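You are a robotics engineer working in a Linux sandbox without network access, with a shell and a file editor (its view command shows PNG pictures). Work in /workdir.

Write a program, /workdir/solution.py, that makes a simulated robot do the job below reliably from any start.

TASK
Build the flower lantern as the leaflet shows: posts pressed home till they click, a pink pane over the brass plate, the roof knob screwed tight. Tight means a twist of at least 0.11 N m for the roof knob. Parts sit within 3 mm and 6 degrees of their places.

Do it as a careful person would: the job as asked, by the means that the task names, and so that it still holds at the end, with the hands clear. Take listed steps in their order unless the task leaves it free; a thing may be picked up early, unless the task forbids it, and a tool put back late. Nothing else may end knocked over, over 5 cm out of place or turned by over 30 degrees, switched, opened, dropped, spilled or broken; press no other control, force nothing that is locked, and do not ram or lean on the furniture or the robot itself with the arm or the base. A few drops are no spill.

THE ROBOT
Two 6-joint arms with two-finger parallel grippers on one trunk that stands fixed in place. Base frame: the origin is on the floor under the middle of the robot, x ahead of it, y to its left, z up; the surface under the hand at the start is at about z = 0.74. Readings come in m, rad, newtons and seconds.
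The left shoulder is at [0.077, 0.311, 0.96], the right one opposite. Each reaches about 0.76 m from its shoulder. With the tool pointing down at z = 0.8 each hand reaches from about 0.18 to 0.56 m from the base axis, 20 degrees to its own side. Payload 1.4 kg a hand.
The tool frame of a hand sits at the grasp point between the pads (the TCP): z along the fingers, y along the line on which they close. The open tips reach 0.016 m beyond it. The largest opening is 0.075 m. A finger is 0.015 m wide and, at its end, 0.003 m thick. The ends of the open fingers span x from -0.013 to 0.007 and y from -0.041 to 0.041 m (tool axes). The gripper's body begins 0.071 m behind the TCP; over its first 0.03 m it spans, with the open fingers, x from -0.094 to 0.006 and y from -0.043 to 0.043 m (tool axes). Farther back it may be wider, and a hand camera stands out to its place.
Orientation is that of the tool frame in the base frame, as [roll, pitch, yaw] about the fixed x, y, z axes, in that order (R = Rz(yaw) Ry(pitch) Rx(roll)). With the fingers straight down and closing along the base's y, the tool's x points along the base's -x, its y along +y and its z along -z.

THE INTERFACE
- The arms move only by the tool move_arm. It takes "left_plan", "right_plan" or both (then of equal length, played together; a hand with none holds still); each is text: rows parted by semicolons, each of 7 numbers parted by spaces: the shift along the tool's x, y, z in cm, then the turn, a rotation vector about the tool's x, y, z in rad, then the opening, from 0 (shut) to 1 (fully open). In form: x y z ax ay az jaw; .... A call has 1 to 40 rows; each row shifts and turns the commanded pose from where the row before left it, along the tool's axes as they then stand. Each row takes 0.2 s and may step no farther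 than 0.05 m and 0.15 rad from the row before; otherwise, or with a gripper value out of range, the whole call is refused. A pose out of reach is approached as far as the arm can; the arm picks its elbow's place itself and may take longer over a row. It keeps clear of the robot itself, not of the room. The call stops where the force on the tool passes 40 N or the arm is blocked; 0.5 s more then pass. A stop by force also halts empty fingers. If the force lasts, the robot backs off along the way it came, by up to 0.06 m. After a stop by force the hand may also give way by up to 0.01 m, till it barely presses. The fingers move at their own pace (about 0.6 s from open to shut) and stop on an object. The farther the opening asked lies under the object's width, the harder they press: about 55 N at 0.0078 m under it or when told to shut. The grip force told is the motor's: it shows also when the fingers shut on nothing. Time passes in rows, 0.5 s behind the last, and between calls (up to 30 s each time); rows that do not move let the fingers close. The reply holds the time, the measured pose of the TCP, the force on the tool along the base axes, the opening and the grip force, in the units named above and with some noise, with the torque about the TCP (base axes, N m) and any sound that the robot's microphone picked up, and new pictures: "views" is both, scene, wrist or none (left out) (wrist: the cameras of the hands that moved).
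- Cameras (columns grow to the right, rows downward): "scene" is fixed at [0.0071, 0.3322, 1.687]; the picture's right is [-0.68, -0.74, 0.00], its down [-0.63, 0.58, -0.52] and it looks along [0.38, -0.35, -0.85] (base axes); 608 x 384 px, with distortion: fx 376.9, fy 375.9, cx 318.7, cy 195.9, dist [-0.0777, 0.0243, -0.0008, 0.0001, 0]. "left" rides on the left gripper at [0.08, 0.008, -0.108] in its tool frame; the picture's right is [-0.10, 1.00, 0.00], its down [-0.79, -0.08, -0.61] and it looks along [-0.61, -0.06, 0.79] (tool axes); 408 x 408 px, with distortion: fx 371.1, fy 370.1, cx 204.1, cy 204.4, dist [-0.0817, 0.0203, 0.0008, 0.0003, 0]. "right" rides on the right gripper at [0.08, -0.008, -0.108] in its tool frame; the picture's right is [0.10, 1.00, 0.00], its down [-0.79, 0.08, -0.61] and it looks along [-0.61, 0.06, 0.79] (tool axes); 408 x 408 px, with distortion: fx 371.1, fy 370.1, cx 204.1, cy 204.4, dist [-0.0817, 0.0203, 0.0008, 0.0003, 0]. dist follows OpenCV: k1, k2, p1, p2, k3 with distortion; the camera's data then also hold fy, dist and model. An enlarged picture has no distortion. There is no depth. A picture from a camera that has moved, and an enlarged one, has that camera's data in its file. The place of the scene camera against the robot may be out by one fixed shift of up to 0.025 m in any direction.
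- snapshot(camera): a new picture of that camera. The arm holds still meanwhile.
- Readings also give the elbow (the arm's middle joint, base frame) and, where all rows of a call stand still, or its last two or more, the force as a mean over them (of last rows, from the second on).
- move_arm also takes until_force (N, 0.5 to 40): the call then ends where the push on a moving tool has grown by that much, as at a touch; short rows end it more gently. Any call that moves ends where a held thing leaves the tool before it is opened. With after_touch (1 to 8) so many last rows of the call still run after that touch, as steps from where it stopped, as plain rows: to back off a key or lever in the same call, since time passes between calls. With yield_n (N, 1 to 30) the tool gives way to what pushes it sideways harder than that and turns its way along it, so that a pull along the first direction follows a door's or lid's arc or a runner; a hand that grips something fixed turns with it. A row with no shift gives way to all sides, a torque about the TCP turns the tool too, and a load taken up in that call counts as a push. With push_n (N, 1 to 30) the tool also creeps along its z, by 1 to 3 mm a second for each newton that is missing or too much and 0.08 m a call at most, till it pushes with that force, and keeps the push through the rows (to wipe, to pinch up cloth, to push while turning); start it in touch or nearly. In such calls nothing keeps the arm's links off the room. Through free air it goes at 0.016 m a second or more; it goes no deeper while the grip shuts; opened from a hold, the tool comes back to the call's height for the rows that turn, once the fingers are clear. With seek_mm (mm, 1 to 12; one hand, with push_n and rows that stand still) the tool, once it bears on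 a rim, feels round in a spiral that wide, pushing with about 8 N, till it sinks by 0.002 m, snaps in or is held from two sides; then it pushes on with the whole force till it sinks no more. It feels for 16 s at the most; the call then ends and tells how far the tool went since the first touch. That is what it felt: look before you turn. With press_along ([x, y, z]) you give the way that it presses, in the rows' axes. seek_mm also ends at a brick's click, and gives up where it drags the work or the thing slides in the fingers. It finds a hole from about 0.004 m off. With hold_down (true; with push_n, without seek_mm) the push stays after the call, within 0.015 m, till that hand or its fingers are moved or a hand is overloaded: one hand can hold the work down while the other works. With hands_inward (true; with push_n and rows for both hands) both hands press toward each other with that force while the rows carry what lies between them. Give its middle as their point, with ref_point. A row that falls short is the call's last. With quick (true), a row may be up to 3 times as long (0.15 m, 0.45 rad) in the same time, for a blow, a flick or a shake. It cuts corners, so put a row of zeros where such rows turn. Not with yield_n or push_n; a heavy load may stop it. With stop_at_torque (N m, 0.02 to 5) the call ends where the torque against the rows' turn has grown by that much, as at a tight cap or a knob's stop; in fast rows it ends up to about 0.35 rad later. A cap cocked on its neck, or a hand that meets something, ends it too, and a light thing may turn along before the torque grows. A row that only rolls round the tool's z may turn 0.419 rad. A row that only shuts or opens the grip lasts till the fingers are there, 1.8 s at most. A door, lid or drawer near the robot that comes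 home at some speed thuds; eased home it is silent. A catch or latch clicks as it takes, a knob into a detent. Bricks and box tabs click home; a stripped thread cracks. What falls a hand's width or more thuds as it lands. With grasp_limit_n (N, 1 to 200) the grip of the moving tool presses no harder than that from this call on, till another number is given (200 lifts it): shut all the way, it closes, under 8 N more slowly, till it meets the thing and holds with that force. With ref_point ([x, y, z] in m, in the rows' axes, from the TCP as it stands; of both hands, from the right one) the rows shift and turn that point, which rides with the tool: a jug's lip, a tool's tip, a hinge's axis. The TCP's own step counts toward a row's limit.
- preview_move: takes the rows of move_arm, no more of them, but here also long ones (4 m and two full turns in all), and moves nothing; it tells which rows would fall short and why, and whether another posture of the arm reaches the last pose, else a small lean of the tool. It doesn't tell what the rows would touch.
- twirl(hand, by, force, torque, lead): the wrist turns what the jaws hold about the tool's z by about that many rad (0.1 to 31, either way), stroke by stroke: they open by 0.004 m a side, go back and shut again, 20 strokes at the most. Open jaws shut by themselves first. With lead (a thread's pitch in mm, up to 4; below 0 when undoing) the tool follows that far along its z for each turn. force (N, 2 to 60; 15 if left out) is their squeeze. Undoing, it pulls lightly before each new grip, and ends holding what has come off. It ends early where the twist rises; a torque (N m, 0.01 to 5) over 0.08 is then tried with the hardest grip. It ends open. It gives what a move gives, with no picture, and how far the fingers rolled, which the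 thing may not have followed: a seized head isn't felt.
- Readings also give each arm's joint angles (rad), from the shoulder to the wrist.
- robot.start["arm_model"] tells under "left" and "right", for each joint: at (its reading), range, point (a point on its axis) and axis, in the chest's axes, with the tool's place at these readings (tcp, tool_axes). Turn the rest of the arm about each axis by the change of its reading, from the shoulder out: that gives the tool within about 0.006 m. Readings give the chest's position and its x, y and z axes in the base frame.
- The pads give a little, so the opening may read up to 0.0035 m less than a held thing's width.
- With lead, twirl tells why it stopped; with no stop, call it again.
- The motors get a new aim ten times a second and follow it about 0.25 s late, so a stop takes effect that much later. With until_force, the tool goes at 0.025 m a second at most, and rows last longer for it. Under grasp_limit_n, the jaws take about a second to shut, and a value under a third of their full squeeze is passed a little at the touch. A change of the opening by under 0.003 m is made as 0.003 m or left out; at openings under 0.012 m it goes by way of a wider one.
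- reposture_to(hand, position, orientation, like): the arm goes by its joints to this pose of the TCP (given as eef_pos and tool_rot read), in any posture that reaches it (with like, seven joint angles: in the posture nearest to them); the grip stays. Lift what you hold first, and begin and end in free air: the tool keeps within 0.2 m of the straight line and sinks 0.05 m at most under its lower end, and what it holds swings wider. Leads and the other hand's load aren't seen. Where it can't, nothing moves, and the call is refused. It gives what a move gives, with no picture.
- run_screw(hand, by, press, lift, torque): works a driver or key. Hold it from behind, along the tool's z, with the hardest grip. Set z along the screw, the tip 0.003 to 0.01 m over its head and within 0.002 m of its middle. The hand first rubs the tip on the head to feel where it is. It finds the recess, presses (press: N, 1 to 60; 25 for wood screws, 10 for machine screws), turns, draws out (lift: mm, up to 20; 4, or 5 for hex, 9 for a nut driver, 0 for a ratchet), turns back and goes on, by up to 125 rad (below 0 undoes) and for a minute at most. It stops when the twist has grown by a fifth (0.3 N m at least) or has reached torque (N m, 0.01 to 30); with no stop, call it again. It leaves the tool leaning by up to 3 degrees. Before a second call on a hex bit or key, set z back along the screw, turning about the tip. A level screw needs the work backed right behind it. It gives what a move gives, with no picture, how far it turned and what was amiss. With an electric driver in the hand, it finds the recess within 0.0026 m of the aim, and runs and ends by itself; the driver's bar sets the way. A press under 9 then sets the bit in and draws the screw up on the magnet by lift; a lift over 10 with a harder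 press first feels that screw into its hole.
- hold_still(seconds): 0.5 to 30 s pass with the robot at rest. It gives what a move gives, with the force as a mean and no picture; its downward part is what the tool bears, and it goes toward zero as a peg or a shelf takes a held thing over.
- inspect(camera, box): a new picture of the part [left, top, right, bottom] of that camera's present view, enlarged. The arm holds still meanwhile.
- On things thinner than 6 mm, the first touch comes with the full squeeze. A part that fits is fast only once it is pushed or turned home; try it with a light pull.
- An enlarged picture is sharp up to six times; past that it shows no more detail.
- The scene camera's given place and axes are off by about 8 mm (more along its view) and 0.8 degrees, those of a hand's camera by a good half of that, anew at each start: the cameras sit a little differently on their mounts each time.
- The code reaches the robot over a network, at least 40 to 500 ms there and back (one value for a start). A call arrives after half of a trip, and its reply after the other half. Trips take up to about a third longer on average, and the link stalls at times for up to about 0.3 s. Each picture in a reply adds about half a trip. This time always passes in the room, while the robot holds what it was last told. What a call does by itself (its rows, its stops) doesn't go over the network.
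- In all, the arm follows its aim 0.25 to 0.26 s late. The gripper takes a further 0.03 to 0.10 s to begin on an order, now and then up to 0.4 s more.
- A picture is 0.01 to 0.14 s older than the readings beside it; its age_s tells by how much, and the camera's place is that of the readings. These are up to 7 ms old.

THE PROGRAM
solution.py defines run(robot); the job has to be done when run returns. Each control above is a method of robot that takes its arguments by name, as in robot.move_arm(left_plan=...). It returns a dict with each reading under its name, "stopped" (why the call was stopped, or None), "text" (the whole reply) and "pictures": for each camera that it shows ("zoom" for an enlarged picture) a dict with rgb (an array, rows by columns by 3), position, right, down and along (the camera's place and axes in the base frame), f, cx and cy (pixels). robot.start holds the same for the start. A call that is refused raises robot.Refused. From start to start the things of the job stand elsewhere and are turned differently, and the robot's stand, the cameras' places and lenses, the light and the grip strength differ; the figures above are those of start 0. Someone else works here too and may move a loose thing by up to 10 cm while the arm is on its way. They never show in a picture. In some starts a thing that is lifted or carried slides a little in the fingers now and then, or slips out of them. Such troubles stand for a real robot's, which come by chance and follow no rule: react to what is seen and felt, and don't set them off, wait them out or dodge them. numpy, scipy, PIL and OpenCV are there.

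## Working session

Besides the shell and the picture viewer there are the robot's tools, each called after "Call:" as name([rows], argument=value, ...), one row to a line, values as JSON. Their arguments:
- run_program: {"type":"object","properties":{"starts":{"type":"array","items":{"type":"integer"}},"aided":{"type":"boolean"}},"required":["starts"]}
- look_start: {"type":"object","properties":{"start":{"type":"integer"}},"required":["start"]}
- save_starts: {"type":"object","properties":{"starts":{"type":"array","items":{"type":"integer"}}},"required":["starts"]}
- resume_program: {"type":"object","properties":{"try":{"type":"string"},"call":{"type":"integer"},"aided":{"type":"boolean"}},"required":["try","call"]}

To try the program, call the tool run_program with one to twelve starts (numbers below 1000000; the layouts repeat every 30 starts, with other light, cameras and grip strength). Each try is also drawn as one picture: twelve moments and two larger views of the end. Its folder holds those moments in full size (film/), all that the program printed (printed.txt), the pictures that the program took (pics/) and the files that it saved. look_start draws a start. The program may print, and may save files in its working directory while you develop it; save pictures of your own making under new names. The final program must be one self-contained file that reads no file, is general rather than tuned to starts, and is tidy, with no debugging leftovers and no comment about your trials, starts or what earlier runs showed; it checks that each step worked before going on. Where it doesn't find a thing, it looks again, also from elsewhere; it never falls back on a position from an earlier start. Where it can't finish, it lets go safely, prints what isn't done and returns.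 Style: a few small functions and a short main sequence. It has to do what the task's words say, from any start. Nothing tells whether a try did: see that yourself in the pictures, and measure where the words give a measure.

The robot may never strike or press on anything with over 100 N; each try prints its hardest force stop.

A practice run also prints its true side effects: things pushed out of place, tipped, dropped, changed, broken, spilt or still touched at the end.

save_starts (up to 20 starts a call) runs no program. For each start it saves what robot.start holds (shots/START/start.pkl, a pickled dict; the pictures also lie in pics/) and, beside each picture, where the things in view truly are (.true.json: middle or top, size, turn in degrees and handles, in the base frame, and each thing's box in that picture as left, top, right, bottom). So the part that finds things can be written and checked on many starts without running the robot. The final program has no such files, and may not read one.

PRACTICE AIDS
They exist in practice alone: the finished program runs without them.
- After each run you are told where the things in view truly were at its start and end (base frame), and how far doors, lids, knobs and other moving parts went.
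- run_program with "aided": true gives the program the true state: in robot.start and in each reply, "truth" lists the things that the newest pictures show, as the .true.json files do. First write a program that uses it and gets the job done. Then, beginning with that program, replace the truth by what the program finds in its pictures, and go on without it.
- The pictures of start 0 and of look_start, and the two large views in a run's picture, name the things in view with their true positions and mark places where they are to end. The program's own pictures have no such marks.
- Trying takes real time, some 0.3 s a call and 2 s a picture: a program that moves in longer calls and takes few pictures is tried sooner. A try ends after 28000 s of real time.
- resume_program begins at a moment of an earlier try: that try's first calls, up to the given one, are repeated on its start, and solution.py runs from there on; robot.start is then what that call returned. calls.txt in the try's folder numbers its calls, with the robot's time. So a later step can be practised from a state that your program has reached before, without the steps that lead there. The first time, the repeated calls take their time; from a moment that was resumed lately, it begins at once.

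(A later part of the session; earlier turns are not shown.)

```bash
cd /workdir; cat src/h_parts.py src/i_world.py src/k_plan.py
```

```text
# ---------------------------------------------------------------- the parts

TILTS = (10, 0, 20, 30, -10, 40, -20, 50, -30, 60, 70)


def hold(tilt, height, x=0, y=0, yaw=0, reach=7):
    """The hand's pose on a part, with the fingertips reaching beyond a point of it (mm and degrees)."""
    return hand_pose(np.array([x, y, height]) * MM, yaw * DEG, tilt * DEG) @ pose((reach - 16) * MM * EZ)


def holds(places, tilts=TILTS):
    """Holds at each tilt and place: how low on the part the fingertips come, then x, y and yaw."""
    return [hold(tilt, lowest + 7 * (np.cos(tilt * DEG) + abs(np.sin(tilt * DEG))), *place)
            for tilt in tilts for lowest, *place in places]


def tipping_holds(height):
    """Holds with which a part can be laid down or stood up."""
    return [hold(tilt, height, reach=reach) for reach in (8, 4) for tilt in (50, -40, -50, 40, 140, -130, 130, -140)]


class Part(Thing):
    """A part of the kit. It looks the same after each of `turns` equal turns about its upright.

    It is `width` wide between the fingers, and its `foot` points go into its seat first (mm).
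    """

    def __init__(self, name, shape, turns, width, holds, tipping=(), foot=((0, 0, 0),), local=None):
        super().__init__(shape, local, name=name)
        self.turns, self.width, self.foot = turns, width * MM, np.array(foot) * MM
        self.holds, self.tipping = holds, list(tipping)

    def turned(self, T):
        return [T @ upright(0, 0, 0, 2 * np.pi * k / self.turns) for k in range(self.turns)]

    def nearest_turn(self, T):
        """Of the poses that look like T, the one that the part is turned most like."""
        yaw = yaw_of(inv(T) @ self.T)
        return T @ upright(0, 0, 0, yaw if self.turns > 4 else yaw - wrap(yaw, 2 * np.pi / self.turns))

    def doubt(self, shift, lean, twist):
        return spread(shift, [*np.broadcast_to(lean, 2), 0.01 if self.turns > 4 else twist])

    def hand_to(self, holder):
        self.local, self.holder = inv(holder.T) @ self.T if holder else self.T, holder


class Seat(Thing):
    """A part's place, on another part or on the board, into which it goes down by `depth` (mm)."""

    def __init__(self, local, holder=None, depth=0):
        super().__init__(None, local, holder)
        self.depth = depth * MM


def kit():
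    posts = [Part("post", post_shape(), 4, 20, holds([[56], [42], [72]]), tipping_holds(64),
                  local=upright(0.06, 0.15 + 0.06 * k)) for k in range(4)]
    panes = [Part("pane", pane_shape(), 2, 3, holds([[70, -8], [58, -18], [78], [82, 10]]),
                  foot=[[38, 0, 0], [-38, 0, 0]], local=upright(0.043, -0.15 - 0.06 * k)) for k in range(4)]
    base = Part("base", base_shape(), 1, 56, holds([[25.5, 0, 0, yaw] for yaw in (0, 30, -30, 60, -60)]), local=np.eye(4))
    cup = Part("cup", cup_shape(), 24, 44, holds([[8]]), tipping_holds(10))
    candle = Part("candle", candle_shape(), 24, 36, holds([[21]]), tipping_holds(30))
    frame = Part("frame", frame_shape(), 4, 29, holds([[2, 0, 46.4], [2, 0, -46.4]]), foot=[[45, 45, 0], [45, -45, 0]])
    roof = Part("roof", roof_shape(), 4, 29, holds([[43, 0, 0, yaw] for yaw in (0, 30, -30)]))
    knob = Part("knob", knob_shape(), 24, 28, holds([[10]]), tipping_holds(18))
    return posts, panes, [base, cup, candle, frame, roof, knob]


def on_mat(points):
    return (np.abs(np.asarray(points)[..., :2] - MAT_MIDDLE) < MAT_HALF).all(-1)


def at_rest(shape, T):
    """The pose in which a shape, laid down at the level pose T, rests on the mat, on the table or across the step."""
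    points = apply(T, shape.middle)
    low = points[points[:, 2] < points[:, 2].min() + 8 * MM]
    middle = points.mean(0)
    share = np.linspace(0.1, 1, 19)[:, None, None]
    level = low[low[:, 2] < low[:, 2].min() + 0.5 * MM]
    low = np.r_[low, (level.mean(0) + share * (level - level.mean(0))).reshape(-1, 3)]
    rise = np.where(on_mat(low), 0, -MAT_THICK) - low[:, 2]
    slope_x, slope_y, lift = linprog([0, 0, 1], np.c_[middle[:2] - low[:, :2], -np.ones(len(low))], -rise,
                                     bounds=[(-0.45, 0.45)] * 2 + [(None, None)]).x
    pivot = pose([*middle[:2], level[0, 2]])
    return moved(pivot @ pose(R=turn([slope_y, -slope_x, 0])) @ inv(pivot) @ T, lift * EZ)


# ---------------------------------------------------------------- knowing where things are

class World:
    """What is known of the board, the parts and the arms."""

    def __init__(self, robot):
        self.board, self.room = Thing(board_shape(), np.eye(4), name="board"), Thing(room_shape(), np.eye(4))
        self.stand = Thing(stand_shape(), np.eye(4))
        self.arms = [Arm(robot, "left"), Arm(robot, "right")]
        self.posts, self.panes, self.loose = kit()
        self.base, self.cup, self.candle, self.frame, self.roof, self.knob = self.loose

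    def things(self, *but):
        parts = [part for part in self.posts + self.panes + self.loose if part.local is not None]
        return [thing for thing in [self.board, *parts, *self.arms] if thing not in but]

    def place_over_grid(self, arm, view, doubt):
        """Places the hand by the mat's lines; of the whole squares that may be, it takes those that suit the picture."""
        expected, over_grid = arm.local, pose_over_grid(view, [arm])
        if over_grid is None:
            return False
        first = over_grid @ inv(arm.mount)
        shifts = np.array([[i, j, 0] for i in range(-7, 8) for j in range(-18, 19)]) * GRID
        astray = step_of(inv(expected) @ first) + np.c_[shifts @ expected[:3, :3], np.zeros_like(shifts)]
        strain = (astray @ np.linalg.inv(doubt + np.diag(spread(2, 0.5) ** 2)) * astray).sum(1)
        shifts, arm.local = shifts[strain < min(strain.min() + 16, 50)], first
        lead, marks = 60 if len(shifts) > 9 else 25, [self.board, self.base]
        if len(shifts) > 5:
            agreeing, counted = np.sum([edge_scores(view, mark.shape, mark.T, -shifts, [arm], 1500) for mark in marks], 0)
            shifts = shifts[np.argsort(0.3 * counted - agreeing)[:5]]
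        tried = []
        for shift in shifts:
            arm.local = moved(first, shift)
            hits, sought = Fit({arm: spread(8, 2)}, self.things()).refine([view], marks, (4, 2.5)).support(*marks)
            tried.append((hits - 0.4 * sought, arm.local))
        tried.sort(key=lambda entry: -entry[0])
        rivals = [score + lead for score, T in tried if np.linalg.norm(T[:3, 3] - tried[0][1][:3, 3]) > 0.01]
        found = bool(tried) and tried[0][0] > max([20] + rivals)
        arm.local = tried[0][1] if found else expected
        return found

    def look(self, arm, parts=None, close=None, radius=12, view=None):
        """Takes a picture, and enlarged ones of the foot of `close`, and fits the hand and the given parts to them.

        `parts` maps each to how far it may be off. The fit's `anchored` tells whether the board was seen.
        """
        view, parts, doubt = view or arm.view(), parts or {}, arm.doubt()
        sought = [thing for thing in self.things() if any(node in parts for node in thing.chain())]
        fit = Fit({arm: doubt} | parts, self.things())
        fit.anchored = (np.diag(doubt) < spread(3, 0.9) ** 2).all() or self.place_over_grid(arm, view, doubt)
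        if fit.anchored:
            fit.refine([view], [self.board], (8, 4, 2))
            fit.anchored = fit.support(self.board)[0] >= 12 and fit.share(self.board) > 0.4
        if not fit.anchored:
            fit.undo()
        anchors = [self.board] * int(fit.anchored)
        if parts:
            fit.refine([view], sought, np.geomspace(radius, 2.5, 3), anchors)
        closer = arm.close_views(view, apply(close.T, close.foot)) if close else []
        if closer:
            fit.refine([view, *closer], [*sought, *anchors], (5, 3))
        if fit.anchored or self.base in parts and fit.share(self.base) > 0.4:
            arm.learn(fit)
        fit.view = view
        return fit

    def find_board(self):
        """Each hand looks over the middle of the table till it knows where it is on the board."""
        knowing = None
        for arm in self.arms:
            arm.go_by_readings(arm.home)
        for across, yaw in ((0.1, 0), (0.0, -15), (0.2, 0), (0.05, 15)):
            for arm in self.arms:
                if arm.located:
                    continue
                arm.go_by_readings(hand_pose([0.28, arm.sign * across, 0.98], arm.sign * yaw * DEG, -5 * DEG))
                view = arm.view()
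                if knowing:
                    arm.calibration.adopt_board(knowing.calibration)
                    arm.read(arm.reply)
                arm.located = arm.fit_mount(view) and self.look(arm, view=view).anchored
                knowing = arm if arm.located else knowing
                arm.go_by_readings(arm.home)
        if not all(arm.located for arm in self.arms):
            raise Trouble("the work board was not found")
        self.stand.local = knowing.calibration.robot_on_board


# ---------------------------------------------------------------- planning

GAP = 16 * MM


def between(a, b, share):
    return pose(a[:3, 3] + share * (b[:3, 3] - a[:3, 3]), a[:3, :3] @ turn(share * turn_vector(inv(a) @ b)))


def span(a, b):
    """How far the hand's parts move, roughly, between two poses."""
    return math.dist(a[:3, 3], b[:3, 3]) + 0.12 * math.acos(max(-1, min(1, (np.vdot(a[:3, :3], b[:3, :3]) - 1) / 2)))


def heading(T):
    return np.arctan2(-T[0, 1], T[1, 1])


def awkwardness(arm, T):
    """How far the hand is turned from the way that its arm points."""
    toward = T[:2, 3] - arm.shoulder[:2]
    return abs(wrap(heading(T) - np.arctan2(toward[1], toward[0]), 2 * np.pi))


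def room(world, T, opening, but=(), load=None):
    """The room round the hand at pose T, and round the points of its load (given in the hand's frame)."""
    points, radii = HAND_BALLS[:, :3] + np.outer(HAND_BALLS[:, 4], EY * opening / 2), HAND_BALLS[:, 3]
    if load is not None:
        points, radii = np.r_[points, load], np.r_[radii, np.zeros(len(load))]
    return clearance(apply(T, points), radii, [world.room, world.stand, *world.things(*world.arms, *but)])


def within_reach(world, arm, T, slack=0.3 * MM):
    """Whether the arm gets its hand to that pose with its forearm clear of things."""
    if np.linalg.norm(T[:3, 3] - arm.shoulder) > 0.8:
        return False
    angles, short = arm.posture(T)
    elbow, wrist = apply(arm.calibration.robot_on_board, arm.joints.forward(angles)[1][2:4])
    return short < slack and clearance(np.linspace(elbow, wrist, 8), np.full(8, 0.05), world.things(*world.arms, arm.held)) > 0


def approach(world, arm, T, opening, part, part_pose):
    """The pose from which the hand goes in to T, or to which it draws back, clear of the part; or None."""
    ghost = Thing(part.shape, part_pose)
    points = HAND_BALLS[:, :3] + np.outer(HAND_BALLS[:, 4], EY * part.width / 4)
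    for way in (-T[:3, 2], unit(EZ - T[:3, 2]), EZ):
        for length in np.arange(0, 0.111, 0.01):
            back = moved(T, length * way)
            if room(world, back, opening, [part]) < min(1.2 * MM + 0.08 * length, 5 * MM):
                break
            if length >= 0.03 and clearance(apply(back, points), HAND_BALLS[:, 3], [ghost]) > 9 * MM:
                if within_reach(world, arm, back):
                    return back
                break
    return None


def stance(world, arm, part, T, grasp, rise):
    """Of the part's turns at T, the handiest in which the arm can hold it there and `rise` higher; or None."""
    options = [option for option in part.turned(T) if (option @ grasp)[2, 2] < -0.3 and abs((option @ grasp)[2, 1]) < 0.35]
    for option in sorted(options, key=lambda option: awkwardness(arm, option @ grasp)):
        hand = option @ grasp
        if (awkwardness(arm, hand) < 2.5
                and all(room(world, hand, part.width + gap, [part]) > 1.2 * MM for gap in (GAP, 0))
                and within_reach(world, arm, moved(hand, rise * EZ)) and within_reach(world, arm, hand)
                and approach(world, arm, hand, part.width + GAP, part, option) is not None):
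            return option
    return None


def vacant(world, place, half, but=()):
    """Whether a square of the mat is free of things."""
    ticks = np.linspace(-half, half, 2 + int(half / 0.005))
    points = np.array([[place[0] + x, place[1] + y, 2 * MM] for x in ticks for y in ticks])
    return clearance(points, np.zeros(len(points)), world.things(*but)) > 0


def free_places(world, part, near, apart):
    """Places on the mat with room for a hand round the part, the nearest to a point first."""
    half, found = np.abs(part.shape.middle[:, :2]).max(), []
    grid = [np.array([x, y]) for x in np.arange(-0.17, 0.07, 0.02) for y in np.arange(-0.34, 0.35, 0.02)]
    for place in sorted(grid, key=lambda place: np.linalg.norm(place - near[:2])):
        if (on_mat(place + half * SQUARE).all() and all(math.dist(place, other) > apart for other in found)
                and vacant(world, place, max(half, 0.025) + 0.022, [part])):
            found.append(place)
    return found


def rests(world, part):
    """Poses in which the part can be put down between the arms, to be taken anew."""
    places = free_places(world, part, apply(world.stand.T, [0.34, 0, 0]), 0.05)
    places = sorted(places, key=lambda place: math.dist(place, world.base.T[:2, 3]) < 0.18)[:16]
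    poses = [upright(*place) for place in places]
    if part.tipping:
        lying = pose([0, 0, part.width / 2]) @ pose(R=turn(np.pi / 2 * EY)) @ pose(-part.shape.middle.mean(0) * EZ)
        poses += [upright(*place, 0, yaw * np.pi / 4) @ lying for place in places[:4] for yaw in range(8)]
    return [Seat(T) for T in poses]


def next_move(world, part, seat, rise, last_holds):
    """The arm, its hold, the seat and the part's pose there for the first of the fewest moves to the seat."""
    start, stops = Seat(part.T), rests(world, part)
    start.depth = rise
    middle = (part.T[1, 3] + seat.T[1, 3]) / 2
    arms = sorted(world.arms, key=lambda arm: abs(arm.shoulder[1] - middle))
    grasps = last_holds + [grasp for grasp in part.holds + part.tipping if not any(grasp is g for g in last_holds)]

    @cache
    def held_at(place, arm, index):
        return stance(world, arm, part, place.T, grasps[index], place.depth + 8 * MM)

    @cache
    def move(source, target):
        for index in range(len(last_holds if target is seat else grasps)):
            for arm in arms:
                known, other = (target, source) if target is seat else (source, target)
                if held_at(known, arm, index) is not None and held_at(other, arm, index) is not None:
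                    shift = inv(start.T) @ held_at(source, arm, index)
                    return arm, shift @ grasps[index], target, held_at(target, arm, index) @ inv(shift)
        return None

    ways = [[], *([stop] for stop in stops), *([a, b] for a in stops for b in stops[:3] if a is not b)]
    for way in ways:
        legs = list(zip([start, *way], [*way, seat]))
        if all(move(*leg) for leg in legs):
            return move(*legs[0])
    raise NoWay(f"no arm can bring the {part.name} to its place")


def choose_site(world):
    """A place for the base that both arms reach, and at which the right hand can turn the knob from straight above."""
    x, shoulder = MAT_MIDDLE[0] - MAT_HALF[0] + 0.07, world.arms[1].shoulder
    first = shoulder[1] + np.sqrt(max(0.35 ** 2 - (x - shoulder[0]) ** 2, 0.1 ** 2))
    places = [(x, y) for y in np.arange(first, min(first - MM, shoulder[1] + 0.14), -0.01)]
    movable = [world.base, world.cup, world.candle, world.knob]
    free = [place for half in (0.11, 0.095, 0.08) for place in places if vacant(world, place, half, movable)]
    return Seat(upright(*(free + places)[0]))


def route(world, arm, goal):
    """Poses that take the hand and its load to the goal, round everything known."""
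    start, opening = arm.T, max(arm.jaw, arm.opening)
    but = [thing for thing in world.things(arm) if arm in thing.chain()]
    load = np.concatenate([apply(inv(start) @ thing.T, thing.shape.middle) for thing in but]) if but else None
    ends = [(end, room(world, end, opening, but, load)) for end in (start, goal)]

    def exits(end):
        inward = unit((arm.shoulder - end[:3, 3]) * [1, 1, 0])
        sideways = [0 * EX, 0.05 * inward, 0.11 * inward, -0.08 * EX, -0.16 * EX, 0.07 * EY, -0.07 * EY]
        return [moved(end, up * EZ + shift) for up in (0, 0.03, 0.06, 0.1, 0.14, 0.18, 0.22) for shift in sideways]

    leaving, arriving, middle = exits(start), exits(goal), (start[1, 3] + goal[1, 3]) / 2
    hubs = [hand_pose([arm.shoulder[0] + ahead, middle, z], np.arctan2(middle - arm.shoulder[1], ahead), 0.2)
            for ahead, z in ((0.28, 0.2), (0.28, 0.26))]
    paths = sorted(([start, a, *hub, b, goal] for a in leaving for b in arriving for hub in ([], hubs[:1], hubs[1:])),
                   key=lambda path: sum(map(span, path, path[1:])))

    def free(a, b, margin):
        poses = [between(a, b, share) for share in np.linspace(0, 1, int(span(a, b) / 0.015) + 2)[:0:-1]]
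        needed = (min(margin, *(least - MM + 14 * margin * span(T, end) for end, least in ends)) for T in poses)
        return (all(room(world, T, opening, but, load) > need for T, need in zip(poses, needed))
                and all(within_reach(world, arm, T, 5 * MM) for T in poses[::2]))

    for margin in (14 * MM, 8 * MM, 4 * MM):
        tested = {}
        for path in paths:
            legs = list(zip(path, path[1:]))
            for a, b in [legs[0], legs[-1], *legs[1:-1]]:
                if (id(a), id(b)) not in tested:
                    tested[id(a), id(b)] = free(a, b, margin)
                if not tested[id(a), id(b)]:
                    break
            else:
                return [b for a, b in legs if span(a, b) > 0.1 * MM]
    raise NoWay(f"the {arm.side} arm found no free way")
```

```bash
cd /workdir; cat src/m_handle.py; cat dev/dbg.py dev/tr.py dev/x7.py dev/common.py dev/build.py
```

```text
# ---------------------------------------------------------------- handling

def travel(world, arm, goal):
    """Takes the hand to the goal, with the other arm out of the way."""
    for other in world.arms:
        home = other.calibration.robot_on_board @ other.home
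        if other is not arm and span(other.T, home) > 0.05:
            other.go(*route(world, other, home))
    if arm.go(*route(world, arm, goal)):
        raise Trouble(f"the {arm.side} arm was stopped on its way")


def pick(world, arm, part, grasp, rise):
    """Looks at the part from close by, takes it and lifts it."""
    arm.jaw = min(part.width + GAP, OPEN)
    for _ in range(3):
        travel(world, arm, approach(world, arm, part.T @ grasp, arm.jaw, part, part.T))
        before = part.T
        world.look(arm, {part: part.doubt([4, 4, 0.7], 2, 3)}, radius=20)
        if span(before, part.T) < 6 * MM:
            break
    arm.go(moved(part.T @ grasp, 2 * MM * EZ), stride=0.012)
    arm.steer(part.T @ grasp, within=0.7 * MM)
    arm.grip(0)
    if abs(arm.opening - part.width + 1.5 * MM) > 3.5 * MM:
        raise Trouble(f"the {part.name} was not caught")
    world.look(arm, {part: part.doubt([2, 2, 0.5], 1.5, 2)})
    part.hand_to(arm)
    arm.held = part
    arm.go(moved(arm.T, rise * EZ), stride=0.015)


def in_hand(arm, down, ahead, pitch):
    """The covariance of the held part's pose, if it may have slid down or ahead, or pitched between the pads."""
    pads = inv(arm.held.T) @ pose(apply(arm.T, 8 * MM * EZ), turn(heading(arm.T) * EZ))
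    R, p = pads[:3, :3], pads[:3, 3]
    J = np.block([[R, np.cross(p, R.T).T], [np.zeros((3, 3)), R]]) * spread([ahead, 0.3, down], [0.3, pitch, 0.3])
    return J @ J.T


def watch(world, arm, down=0.5, ahead=0.05, pitch=0.7, close=True):
    """Measures the held part against the lantern."""
    part, base = arm.held, world.base
    free = {base: base.doubt([1, 1, 0.01], 0.01, 1)} | {part: in_hand(arm, down, ahead, pitch)}
    return world.look(arm, free, part if close else None, radius=5 + 4 * pitch)


def offset(part, seat):
    """How far the part's foot is beside its place, at the worst, and how high above it."""
    off = apply(part.T, part.foot) - apply(part.nearest_turn(seat.T), part.foot)
    return np.abs(off[:, :2] @ seat.T[:2, :2]).max(), off[:, 2].mean()


def over(arm, seat, height):
    """The hand's pose that holds its part at that height over the seat."""
    return moved(arm.held.nearest_turn(seat.T), height * EZ) @ inv(arm.held.local)


def align(world, arm, seat, height):
    part = arm.held
    for slack in np.linspace(0.6, 1.0, 4) * MM:
        arm.steer(over(arm, seat, height), apply(part.local, part.foot))
        watch(world, arm)
        beside, above = offset(part, seat)
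        if beside < slack and above > height - 1.5 * MM:
            return


def push_down(arm, force, seconds, **options):
    way = arm.reading_for(moved(arm.T, -0.02 * EZ))[:3, 3] - arm.reading[:3, 3]
    arm.send(arm.still(round(seconds / 0.2)), push_n=force, press_along=list(unit(way) @ arm.reading[:3, :3]), **options)


def enter(world, arm, seat):
    """Gets the part's foot into the mouth of its seat."""
    part = arm.held
    for _ in range(8):
        align(world, arm, seat, seat.depth + 2.5 * MM)
        push_down(arm, 2, 0.8)
        above = offset(part, seat)[1] - seat.depth
        if above > -3 * MM:
            sight = apply(part.T, part.foot).mean(0) - (arm.T @ arm.mount)[:3, 3]
            part.local = inv(arm.T) @ moved(part.T, -(above + 0.3 * MM) / sight[2] * sight)
            watch(world, arm, 0.1, 1, 2)
        else:
            watch(world, arm, 1.5, 0.05, 2)
            if offset(part, seat)[1] < seat.depth - 2.5 * MM:
                return
        arm.go(moved(arm.T, 4 * MM * EZ))
    raise Trouble(f"the {part.name} did not go into its place")


def sink(world, arm, seat):
    """Lowers the part in its guides till it stands."""
    for force in (2, 2, 2, 4, 6):
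        height = offset(arm.held, seat)[1]
        if height < 1 * MM:
            return
        push_down(arm, force, min(0.6 + height / 0.016, 3), yield_n=1)


def release(world, arm, holder=None):
    part, arm.held = arm.held, None
    part.hand_to(holder)
    arm.grip(part.width + GAP)
    back = approach(world, arm, arm.T, arm.jaw, part, part.T)
    arm.go(moved(arm.T, -0.04 * arm.T[:3, 2]) if back is None else back, stride=0.012)


def carry(world, part, seat, rise=0.02, last_holds=None):
    """Brings the part to just above its seat, putting it down on the way if need be; returns the arm that holds it."""
    for _ in range(5):
        arm, grasp, target, goal = next_move(world, part, seat, rise, last_holds or part.holds)
        pick(world, arm, part, grasp, rise)
        travel(world, arm, moved(goal, (target.depth + 8 * MM) * EZ) @ inv(part.local))
        watch(world, arm, 2.5, 0.1, 3, close=False)
        if target is seat:
            return arm
        set_down(world, arm, target)
        rise = 0.02
    raise Trouble(f"the {part.name} could not be brought to its place")


def set_down(world, arm, seat, force=0):
    part = arm.held
    if seat.depth:
        enter(world, arm, seat)
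    else:
        arm.steer(over(arm, seat, 3 * MM), within=1.5 * MM)
    sink(world, arm, seat)
    if force:
        push_down(arm, force, 3)
        watch(world, arm, 2, 0.05, 2)
    release(world, arm, seat.holder)
    world.look(arm, {world.base: world.base.doubt([1, 1, 0.01], 0.01, 1)} | {part: part.doubt(2, 2, 2)})


def put_in(world, part, seat, rise=0.02, force=0):
    set_down(world, carry(world, part, seat, rise), seat, force)


def set_aside(world, part, near, suits):
    """Stands the part on a free place that suits, if an arm can get at it."""
    for place in [place for place in free_places(world, part, near, 0.015) if suits(place)][:9:2]:
        with suppress(NoWay):
            return put_in(world, part, Seat(upright(*place)))


def lay_knob_ready(world, site):
    """Stands the knob where the lantern will neither be in its way nor hide it."""
    def suits(place):
        return abs(place[1] - site.T[1, 3]) > 0.115 and place[0] < -0.04

    if not (suits(world.knob.T[:2, 3]) and lean_of(world.knob.T) < 20 * DEG):
        set_aside(world, world.knob, site.T[:2, 3] - [0, 0.2], suits)


def make_room(world, site):
    for part in (world.roof, world.frame):
        if not vacant(world, site.T[:2, 3], 0.078, world.things(part)):
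            set_aside(world, part, part.T[:2, 3], lambda place: np.abs(place - site.T[:2, 3]).max() > 0.17)
    lay_knob_ready(world, site)


def build(world):
    base = world.base
    put_in(world, world.cup, Seat(upright(0, 0, DECK), base, 6))
    put_in(world, world.candle, Seat(upright(0, 0, 4 * MM), world.cup, 16))
    site = choose_site(world)
    make_room(world, site)
    put_in(world, base, site, rise=0.012)
    lay_knob_ready(world, site)
    for post, (x, y) in zip(world.posts, [(1, -1), (1, 1), (-1, -1), (-1, 1)]):
        put_in(world, post, Seat(upright(x * PITCH, y * PITCH, 12 * MM), base, 12), rise=0.025, force=28)
    for pane, (x, y) in zip(world.panes, [(1, 0), (0, 1), (-1, 0), (0, -1)]):
        put_in(world, pane, Seat(upright(x * PITCH, y * PITCH, DECK, x * np.pi / 2), base, 98), rise=0.03)
    lay_knob_ready(world, site)
    put_in(world, world.frame, Seat(upright(0, 0, 122 * MM), base, 8))
    put_in(world, world.roof, Seat(upright(0, 0, 4 * MM), world.frame, 7))
    seat = Seat(upright(0, 0, 60.5 * MM), world.roof, 10)
    return carry(world, world.knob, seat, last_holds=holds([[10]], [0])), seat


import pickle, sys, time, os, traceback
np.set_printoptions(precision=1, suppress=True, linewidth=200)
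_log = open('log.txt', 'w', buffering=1)
_G = dict(n=0, W=None, robot=None, pics=True)
def log(*a): print(*a, file=_log)
def f1(v): return ','.join(f'{x:.1f}' for x in np.ravel(v))
def sd(T): return f1(step_of(T) / spread(1, 1))
def truths(r):
    c = r['truth']; return c['things'] if isinstance(c, dict) else c
class Recorder:
    def __init__(self, robot):
        self.r, self.Refused, self.start, self.f, self.n = robot, robot.Refused, robot.start, open('rec.pkl', 'wb'), 0
        self.put('start', {}, robot.start); _G['robot'] = self; self.last = robot.start
    def put(self, name, kw, reply):
        d = dict(reply); d['pictures'] = {c: {**p, 'rgb': cv2.imencode('.png', np.ascontiguousarray(p['rgb']), [16, 1])[1]} for c, p in (reply.get('pictures') or {}).items()}
        pickle.dump((name, kw, d), self.f); self.f.flush()
    def __getattr__(self, name):
        def call(**kw):
            reply = getattr(self.r, name)(**kw); self.put(name, kw, reply); self.n += 1; self.last = reply if 'time_s' in reply else self.last
            if reply.get('pictures'): self.lastpic = reply
            extra = [l for l in reply['text'].split('\n') if not l.startswith(('time_s', 'left_', 'right_', 'chest', 'left joints', 'right joints', 'truth')) and name not in ('snapshot', 'inspect')]
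            if extra or reply['stopped']: log(f'    c{self.n}', name, {k: v for k, v in kw.items() if 'plan' not in k and k != 'press_along'}, ' | '.join(extra)[:260])
            return reply
        return call
def overlay(fit, view):
    im = (255 * (view.rgb[..., ::-1] / 255.) ** 0.7).astype(np.uint8).copy()
    for e in fit.edges:
        if e.view is not view: continue
        s = e.thing.shape
        a, b = (view.project(apply(e.thing.T, s.middle[e.index] + t * s.half[e.index])) for t in (-.5, .5))
        for p, q, m in zip(a, b, e.miss):
            c = (0, 255, 0) if abs(m) < 1 else (0, 0, 255) if np.isfinite(m) else (255, 128, 0)
            cv2.line(im, tuple((p * 16).astype(int)), tuple((q * 16).astype(int)), c, 1, cv2.LINE_AA, 4)
    return im
def dump_state(W):
    allt = [W.board] + W.posts + W.panes + W.loose + W.arms
    ix = lambda t: None if t is None else allt.index(t)
    return dict(parts=[(None if p.local is None else p.local.copy(), ix(p.holder), p.name) for p in allt], stand=W.stand.local,
                arms=[dict(state=a.calibration.state.copy(), P=a.calibration.P.copy(), mount=a.mount, jaw=a.jaw, held=ix(a.held), located=a.located, angles=a.angles, reading=a.reading, opening=a.opening) for a in W.arms])
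def load_state(W, st):
    allt = [W.board] + W.posts + W.panes + W.loose + W.arms
    for p, (local, h, name) in zip(allt, st['parts']): p.local, p.holder, p.name = local, None if h is None else allt[h], name
    W.stand.local = st['stand']
    for a, d in zip(W.arms, st['arms']):
        a.calibration.state, a.calibration.P = d['state'], d['P']; a.held = None if d['held'] is None else allt[d['held']]
        for k in ('mount', 'jaw', 'located', 'angles', 'reading', 'opening'): setattr(a, k, d[k])
        a.shape = hand_shape(a.opening); a.errors = a.calibration.errors(a.angles, a.calibration.state)
_states = open('states.pkl', 'wb')
def checkpoint(W, tag):
    pickle.dump((_G['robot'].n, tag, dump_state(W)), _states); _states.flush()
def read_states(run):
    out = []
    with open(f'/workdir/runs/{run}/states.pkl', 'rb') as f:
        while True:
            try: out.append(pickle.load(f))
            except EOFError: return out
def resumed(robot, run, call):
    with open(f'/workdir/runs/{run}/rec.pkl', 'rb') as f: st = pickle.load(f)[2]
    st['pictures'] = {c: {**p, 'rgb': cv2.imdecode(p['rgb'], 1)} for c, p in st['pictures'].items()}
    now, robot.start = robot.start, st; robot.n = call
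    robot.f.seek(0); robot.f.truncate()
    with open(f'/workdir/runs/{run}/rec.pkl', 'rb') as f:
        for i in range(call + 1):
            r = pickle.load(f)
            if 'left_opening' in r[2]: now = robot.last = r[2]
            pickle.dump(r if i == 0 else (r[0], r[1], {**r[2], 'pictures': {}}), robot.f)
    W = World(robot); load_state(W, [s for n, t, s in read_states(run) if n == call][-1])
    for a in W.arms: a.read(now)
    return W
_look = World.look
def look(self, arm, *a, **k):
    _G['W'] = self; checkpoint(self, 'look'); c = _G['robot'].n; fit = _look(self, arm, *a, **k); _G['n'] += 1
    who = sys._getframe(1).f_code.co_name
    views = list(dict.fromkeys([fit.view] + [e.view for e in fit.edges]))
    if _G['pics']:
        for i, v in enumerate(views): cv2.imwrite(f'n{c:04d}{"abcde"[i]}.jpg', overlay(fit, v))
    sup = lambda *t: '%d/%d' % fit.support(*t)
    log(f'  n{c:04d}', who, arm.side[0], 'board', sup(self.board), '' if fit.anchored else 'ADRIFT', sd(inv(fit.expected[0]) @ arm.local),
        *[f'| {p.name} {sup(p)} {sd(inv(e) @ p.local)}' for p, e in list(zip(fit.nodes, fit.expected))[1:]])
    return fit
World.look = look
def traced(name, after=None, before=None):
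    fn = globals()[name]
    def wrapper(*a, **k):
        if before: before(*a, **k)
        out = fn(*a, **k)
        if after: after(out, *a, **k)
        return out
    globals()[name] = wrapper
def seat_err(part, seat): return sd(inv(part.nearest_turn(seat.T)) @ part.T)
def tilt_of(T): return np.arctan2(-T[2, 0], -T[2, 2]) / DEG
def aided_survey(W, robot):
    found = {t['name']: t for t in truths(robot.start)}
    for arm in W.arms:
        for x, y, z, tilt in [(.26, .09, .235, -6), (.26, .29, .235, -6), (.42, .29, .21, 5), (.42, .09, .21, 10)]:
            T = hand_pose([arm.shoulder[0] - .06 + x, arm.sign * y, z], 0, tilt * DEG)
            for more in range(5):
                if within_reach(W, arm, T): break
                T = T @ pose(R=turn(-5 * DEG * EY))
            travel(W, arm, T)
            r = robot.snapshot(camera=arm.side); found.update({t['name']: t for t in truths(r)})
            fit = W.look(arm, view=View(r['pictures'][arm.side], arm.mount, arm))
    ps = [t['centre'] for t in found.values() if t['name'] == 'lantern post'][0]
    off = -W.stand.local[:3, 3]; off = np.array([ps[0] - .06, round(off[1] / .05) * .05, .748])
    for t in found.values():
        for part in W.loose[1:]:
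            if t['name'].split()[-1] == part.name:
                c = np.array(t['centre']) - off
                part.local = at_rest(part.shape, upright(c[0], c[1], 0, t['yaw'] * DEG)); log(part.name, sd(part.T), t['tilt'])
traced('next_move', lambda o, W, p, g, *a: log('  chose', o[0].side, '' if o[2] is g else 'REST', 'tilt', f1(tilt_of(o[1])), f1(o[1][:3, 3] / MM), 'headings', f1([heading(p.T @ o[1]) / DEG, heading(o[3] @ o[1]) / DEG])))
traced('put_in', lambda o, W, p, s, *a, **k: log('  FINAL', p.name, seat_err(p, s)), lambda W, p, *a, **k: (checkpoint(W, p.name), log('==', p.name, 'c', _G['robot'].n, 't', _G['robot'].last['time_s'])))
traced('align', lambda o, W, arm, s, h: log('  aligned', seat_err(arm.held, s), f1(arm.force)))
def _pd(o, arm, force, s, **k):
    if arm.held and _G.get('seat'): log('  pushed', force, seat_err(arm.held, _G['seat']), f1(arm.force))
traced('push_down', _pd)
traced('set_down', None, lambda W, arm, seat, *a, **k: _G.update(seat=seat))
traced('enter', lambda o, W, arm, s: log('  entered', seat_err(arm.held, s), f1(arm.force)))
traced('sink', lambda o, W, arm, s: log('  sunk', seat_err(arm.held, s), f1(arm.force)))
traced('pick', lambda o, W, arm, p, g, r: log('  picked', arm.opening, sd(inv(g) @ inv(p.local))))
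RESUME = None
def run(robot):
    robot = Recorder(robot)
    if RESUME: W = resumed(robot, *RESUME)
    else: W = World(robot); W.find_board(); aided_survey(W, robot)
    try:
        build(W); checkpoint(W, 'end'); log('END', robot.n)
    except Exception as e: log(traceback.format_exc())
import sys,pickle,glob,json,time
sys.path.insert(0,'/workdir/dev')
for f in sorted(glob.glob('/workdir/src/*.py')): exec(compile(open(f).read(),f,'exec'))
from mont import mont
np.set_printoptions(precision=2,suppress=True,linewidth=200)
def campose(p):
    u,_,v=np.linalg.svd(np.c_[p['right'],p['down'],p['along']]); return pose(p['position'],u@v)
def load(run): return {n:(p,a) for n,p,a in pickle.load(open(f'/workdir/runs/{run}/log.pkl','rb'))}
def rectify(v,x0,x1,y0,y1,z=0,res=1.0):
    X,Y=np.meshgrid(np.arange(x1,x0,-res),np.arange(y1,y0,-res),indexing='ij')
    px=v.project(np.dstack([X,Y,np.full_like(X,z)])*MM)
    return (v.colours(px)*v.inside(px)[...,None]).astype(np.uint8)[...,::-1]
def gam(rgb): return (255*(np.asarray(rgb)/255.)**0.6).astype(np.uint8)
def draw(fit,view,k=2,things=None):
    im=cv2.resize(gam(view.rgb)[...,::-1],None,fx=k,fy=k,interpolation=cv2.INTER_CUBIC).copy()
    for e in fit.edges:
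        if e.view is not view: continue
        s=e.thing.shape
        a,b=(view.project(apply(e.thing.T,s.middle[e.index]+t*s.half[e.index])) for t in(-.5,.5))
        for p,q,m in zip(a,b,e.miss):
            c=(0,255,0) if abs(m)<1 else (0,0,255) if np.isfinite(m) else (255,128,0)
            cv2.line(im,tuple((((p+.5)*k-.5)*16).astype(int)),tuple((((q+.5)*k-.5)*16).astype(int)),c,1,cv2.LINE_AA,4)
    return im
def records(run):
    out=[]
    with open(glob.glob(f'/workdir/runs/{run}*/rec.pkl')[0],'rb') as f:
        while True:
            try: out.append(pickle.load(f))
            except Exception: return out
def unpack(d):
    d=dict(d); d['pictures']={c:{**p,'rgb':cv2.imdecode(p['rgb'],1)} for c,p in d['pictures'].items()}; return d
class Diverged(BaseException): pass
class Replay:
    class Refused(Exception): pass
    def __init__(self,run): self.rec=records(run); self.start=unpack(self.rec[0][2]); self.n=0
    def __getattr__(self,name):
        def call(**kw):
            self.n+=1
            if self.n>=len(self.rec) or self.rec[self.n][0]!=name: raise Diverged(self.n,name)
            return unpack(self.rec[self.n][2])
        return call
import os
_src=open('/workdir/dev/dbg.py').read()
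for _a,_b in (('def f1','def truths'),('def overlay','_states = open'),('def read_states','def resumed'),('def seat_err','def aided_survey')): exec(_src[_src.index(_a):_src.index(_b)])
def offline(run, call=None):
    """World at a checkpoint of a run; the robot replays the calls that follow."""
    run=os.path.basename(glob.glob(f'/workdir/runs/{run}*')[0])
    R=Replay(run); n,tag,st=[s for s in read_states(run) if call is None or s[0]<=call][-1]
    W=World(R); load_state(W,st); R.n=n
    for a in W.arms: a.read([r[2] for r in R.rec[:n+1] if 'left_opening' in r[2]][-1])
    return W,R
#!/usr/bin/env python3
"""build.py [extra files | python lines...]: src/*.py (+extras) -> solution.py"""
import sys,glob,ast
s=''.join(open(f).read() for f in sorted(glob.glob('/workdir/src/*.py')))+''.join(open('/workdir/dev/'+a).read() if a.endswith('.py') else a+'\n' for a in sys.argv[1:])
ast.parse(s); open('/workdir/solution.py','w').write(s)
```

```bash
cd /workdir; cat dev/fake.py dev/t18.py dev/all.sh dev/calls.py; ls shots/0 shots/0/pics; cat shots/0/pics/*scene.true.json | head -80
```

```text
"""Kinematic stand-in: exact arm, no pictures. For testing the planning on the layouts."""
import common
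from common import *
from lay import layout
ST=unpack(records('016')[0][2])
class Fake:
    class Refused(Exception): pass
    def __init__(self):
        self.start=ST; self.n=0; self.s=dict(ST); self.s['stopped']=None; self.C={s:Chain(ST,s) for s in('left','right')}; self.short=0; self.rows=0; self.W=None
        self.T={s:pose(ST[s+'_eef_pos'],Rotation.from_euler('xyz',ST[s+'_tool_rot']).as_matrix()) for s in self.C}; self.last=self.s
    def move_arm(self,**kw):
        self.n+=1; s='left' if 'left_plan' in kw else 'right'; T=self.T[s]
        for r in kw[s+'_plan'].split(';'):
            r=np.array([float(x) for x in r.split()]); T=T@nudge(r[:6]*[.01,.01,.01,1,1,1]); self.rows+=1
            assert np.linalg.norm(r[:3])<5 and np.linalg.norm(r[3:6])<.15 and 0<=r[6]<=1,r
        q,e=self.C[s].solve(T); self.short=max(self.short,e); self.T[s]=T; d=self.s=dict(self.s)
        op=r[6]*OPEN
        if op==0: op=self.width-.001
        d.update({s+'_eef_pos':T[:3,3],s+'_tool_rot':Rotation.from_matrix(T[:3,:3]).as_euler('xyz'),s+'_joint angles':np.insert(q,2,0),s+'_opening':op,'text':'click','sounds':['click']}); return d
class NoFit:
    anchored=True; view=None
    def share(self,*a): return 1
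    def support(self,*a): return 100,100
def fake_world(s):
    L=layout(s); ps=[t['centre'] for t in L if 'post' in t['name']]; pn=[t['centre'] for t in L if 'pane' in t['name']]
    bx=ps[0][0]-.06; by=min(p[1] for p in ps)-.15 if len(ps)==4 else max(p[1] for p in pn)+.152
    R=Fake(); W=World(R); R.W=W; off=np.array([bx,by,.748])
    for a in W.arms: a.calibration.board=pose(-off); a.read(R.s); a.located=True; a.go_by_readings(a.home)
    W.stand.local=pose(-off)
    default=dict(cup=(-.1,.1),candle=(-.1,-.1),knob=(-.16,0))
    for p in W.loose[1:]:
        ts=[t for t in L if t['name'].split()[-1]==p.name]
        c,yaw=(np.array(ts[0]['centre'])-off,ts[0]['yaw']) if ts else (None,0)
        if c is None:
            c=[q for q in ((-.1,.1),(-.1,-.1),(-.16,0),(-.17,.1),(-.1,0)) if vacant(W,q,.035)][0]
        p.local=at_rest(p.shape,upright(c[0],c[1],0,yaw*DEG))
    def look(arm,parts=None,*a,**k):
        return NoFit()
    W.look=look
    return W,R
_pick=common.pick
def pick(world,arm,part,*a,**k): arm.robot.width=part.width; return _pick(world,arm,part,*a,**k)
common.pick=pick
from fake import *
import traceback
_nm=common.next_move
def nm(W,p,seat,*a):
    o=_nm(W,p,seat,*a); print(f' {p.name[:4]}:{o[0].side[0]}{tilt_of(o[3]@o[1]):.0f}'+('' if o[2] is seat else '*'),end='',flush=True); return o
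common.next_move=nm
for s in map(int,sys.argv[1:]):
    W,R=fake_world(s); t=time.time(); print(s,end='')
    if s==10: W.knob.local=W.knob.local@pose([0,0,.028],turn(np.pi*EX))
    if s==19: W.candle.local=W.candle.local@pose([0,0,.018],turn(np.pi/2*EY))@pose([0,0,-.025])
    try: build(W)
    except Trouble as e: print(' !!',e,end='')
    print(' |',f1(W.base.T[:2,3]/MM),R.n,R.rows,f'{R.short:.3f} {time.time()-t:.0f}s',flush=True)
export OMP_NUM_THREADS=1; (timeout 575 python3 $1 $(seq 0 2 28) > /tmp/a.txt 2>&1 &  timeout 575 python3 $1 $(seq 1 2 29) > /tmp/b.txt 2>&1; wait); cat /tmp/a.txt /tmp/b.txt | sed 's/post://g; s/pane://g'
from common import *
rec=records(sys.argv[1]); a,b=int(sys.argv[2]),int(sys.argv[3])
for i,(n,kw,d) in enumerate(rec):
    if a<=i<=b and n not in('snapshot','inspect'):
        side=[s for s in('left','right') if s+'_plan' in kw or kw.get('hand')==s][0]; plan=kw.get(side+'_plan','')
        rows=np.array([[float(x) for x in r.split()] for r in plan.split(';')]) if plan else np.zeros((1,7))
        print(i,n[:4],side[0],len(rows),rows[:,:3].sum(0)*10,round(rows[-1,6],2),{k:v for k,v in kw.items() if 'plan' not in k and k!='press_along'} or '','->',np.array(d[side+'_eef_pos'])*1e3,np.array(d[side+'_wrist_force']),d[side+'_opening'],d['stopped'] or '', d['text'] if len(sys.argv)>4 else '')
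shots/0:
pics
start.pkl

shots/0/pics:
000_left.json
000_left.png
000_left.true.json
000_right.json
000_right.png
000_right.true.json
000_scene.json
000_scene.png
000_scene.true.json
{"time_s": 0.0, "things": [{"name": "candle cup", "centre": [0.41, 0.149, 0.758], "size": [0.044, 0.044, 0.02], "yaw": -1.0, "tilt": 0, "foot_top_z": [0.748, 0.768], "box": [268, 227, 285, 245]}, {"name": "battery candle", "centre": [0.332, -0.229, 0.778], "size": [0.036, 0.036, 0.061], "yaw": -48.0, "tilt": 0, "foot_top_z": [0.748, 0.809], "box": [385, 163, 399, 181]}, {"name": "flower pane", "centre": [0.536, -0.252, 0.797], "size": [0.076, 0.003, 0.098], "yaw": 0.0, "tilt": 2, "foot_top_z": [0.748, 0.846], "box": [339, 106, 359, 138]}, {"name": "flower pane", "centre": [0.536, -0.312, 0.797], "size": [0.076, 0.003, 0.098], "yaw": 0.0, "tilt": 2, "foot_top_z": [0.748, 0.846], "box": [352, 97, 373, 128]}, {"name": "flower pane", "centre": [0.536, -0.432, 0.797], "size": [0.076, 0.003, 0.098], "yaw": 0.0, "tilt": 2, "foot_top_z": [0.748, 0.846], "box": [377, 78, 399, 109]}, {"name": "flower pane", "centre": [0.536, -0.372, 0.797], "size": [0.076, 0.003, 0.098], "yaw": 0.0, "tilt": 2, "foot_top_z": [0.748, 0.846], "box": [365, 88, 386, 119]}, {"name": "top frame", "centre": [0.419, 0.28, 0.753], "size": [0.122, 0.122, 0.011], "yaw": 48.0, "tilt": 5, "foot_top_z": [0.74, 0.767], "box": [211, 242, 260, 280]}, {"name": "lantern roof", "centre": [0.338, -0.39, 0.783], "size": [0.132, 0.132, 0.07], "yaw": -120.0, "tilt": 0, "foot_top_z": [0.748, 0.818], "box": [397, 125, 451, 165]}, {"name": "lantern post", "centre": [0.553, 0.23, 0.807], "size": [0.02, 0.02, 0.118], "yaw": -90.0, "tilt": 0, "foot_top_z": [0.748, 0.866], "box": [208, 198, 226, 224]}, {"name": "lantern post", "centre": [0.553, 0.17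, 0.807], "size": [0.02, 0.02, 0.118], "yaw": -90.0, "tilt": 0, "foot_top_z": [0.748, 0.866], "box": [226, 184, 244, 212]}, {"name": "lantern post", "centre": [0.553, 0.11, 0.807], "size": [0.02, 0.02, 0.118], "yaw": -90.0, "tilt": 0, "foot_top_z": [0.748, 0.866], "box": [245, 172, 260, 199]}, {"name": "lantern post", "centre": [0.553, 0.05, 0.807], "size": [0.02, 0.02, 0.118], "yaw": -90.0, "tilt": 0, "foot_top_z": [0.748, 0.866], "box": [262, 159, 276, 187]}, {"name": "roof knob", "centre": [0.627, -0.238, 0.754], "size": [0.028, 0.028, 0.028], "yaw": -126.0, "tilt": 0, "foot_top_z": [0.74, 0.768], "box": [321, 115, 329, 126]}]}
```

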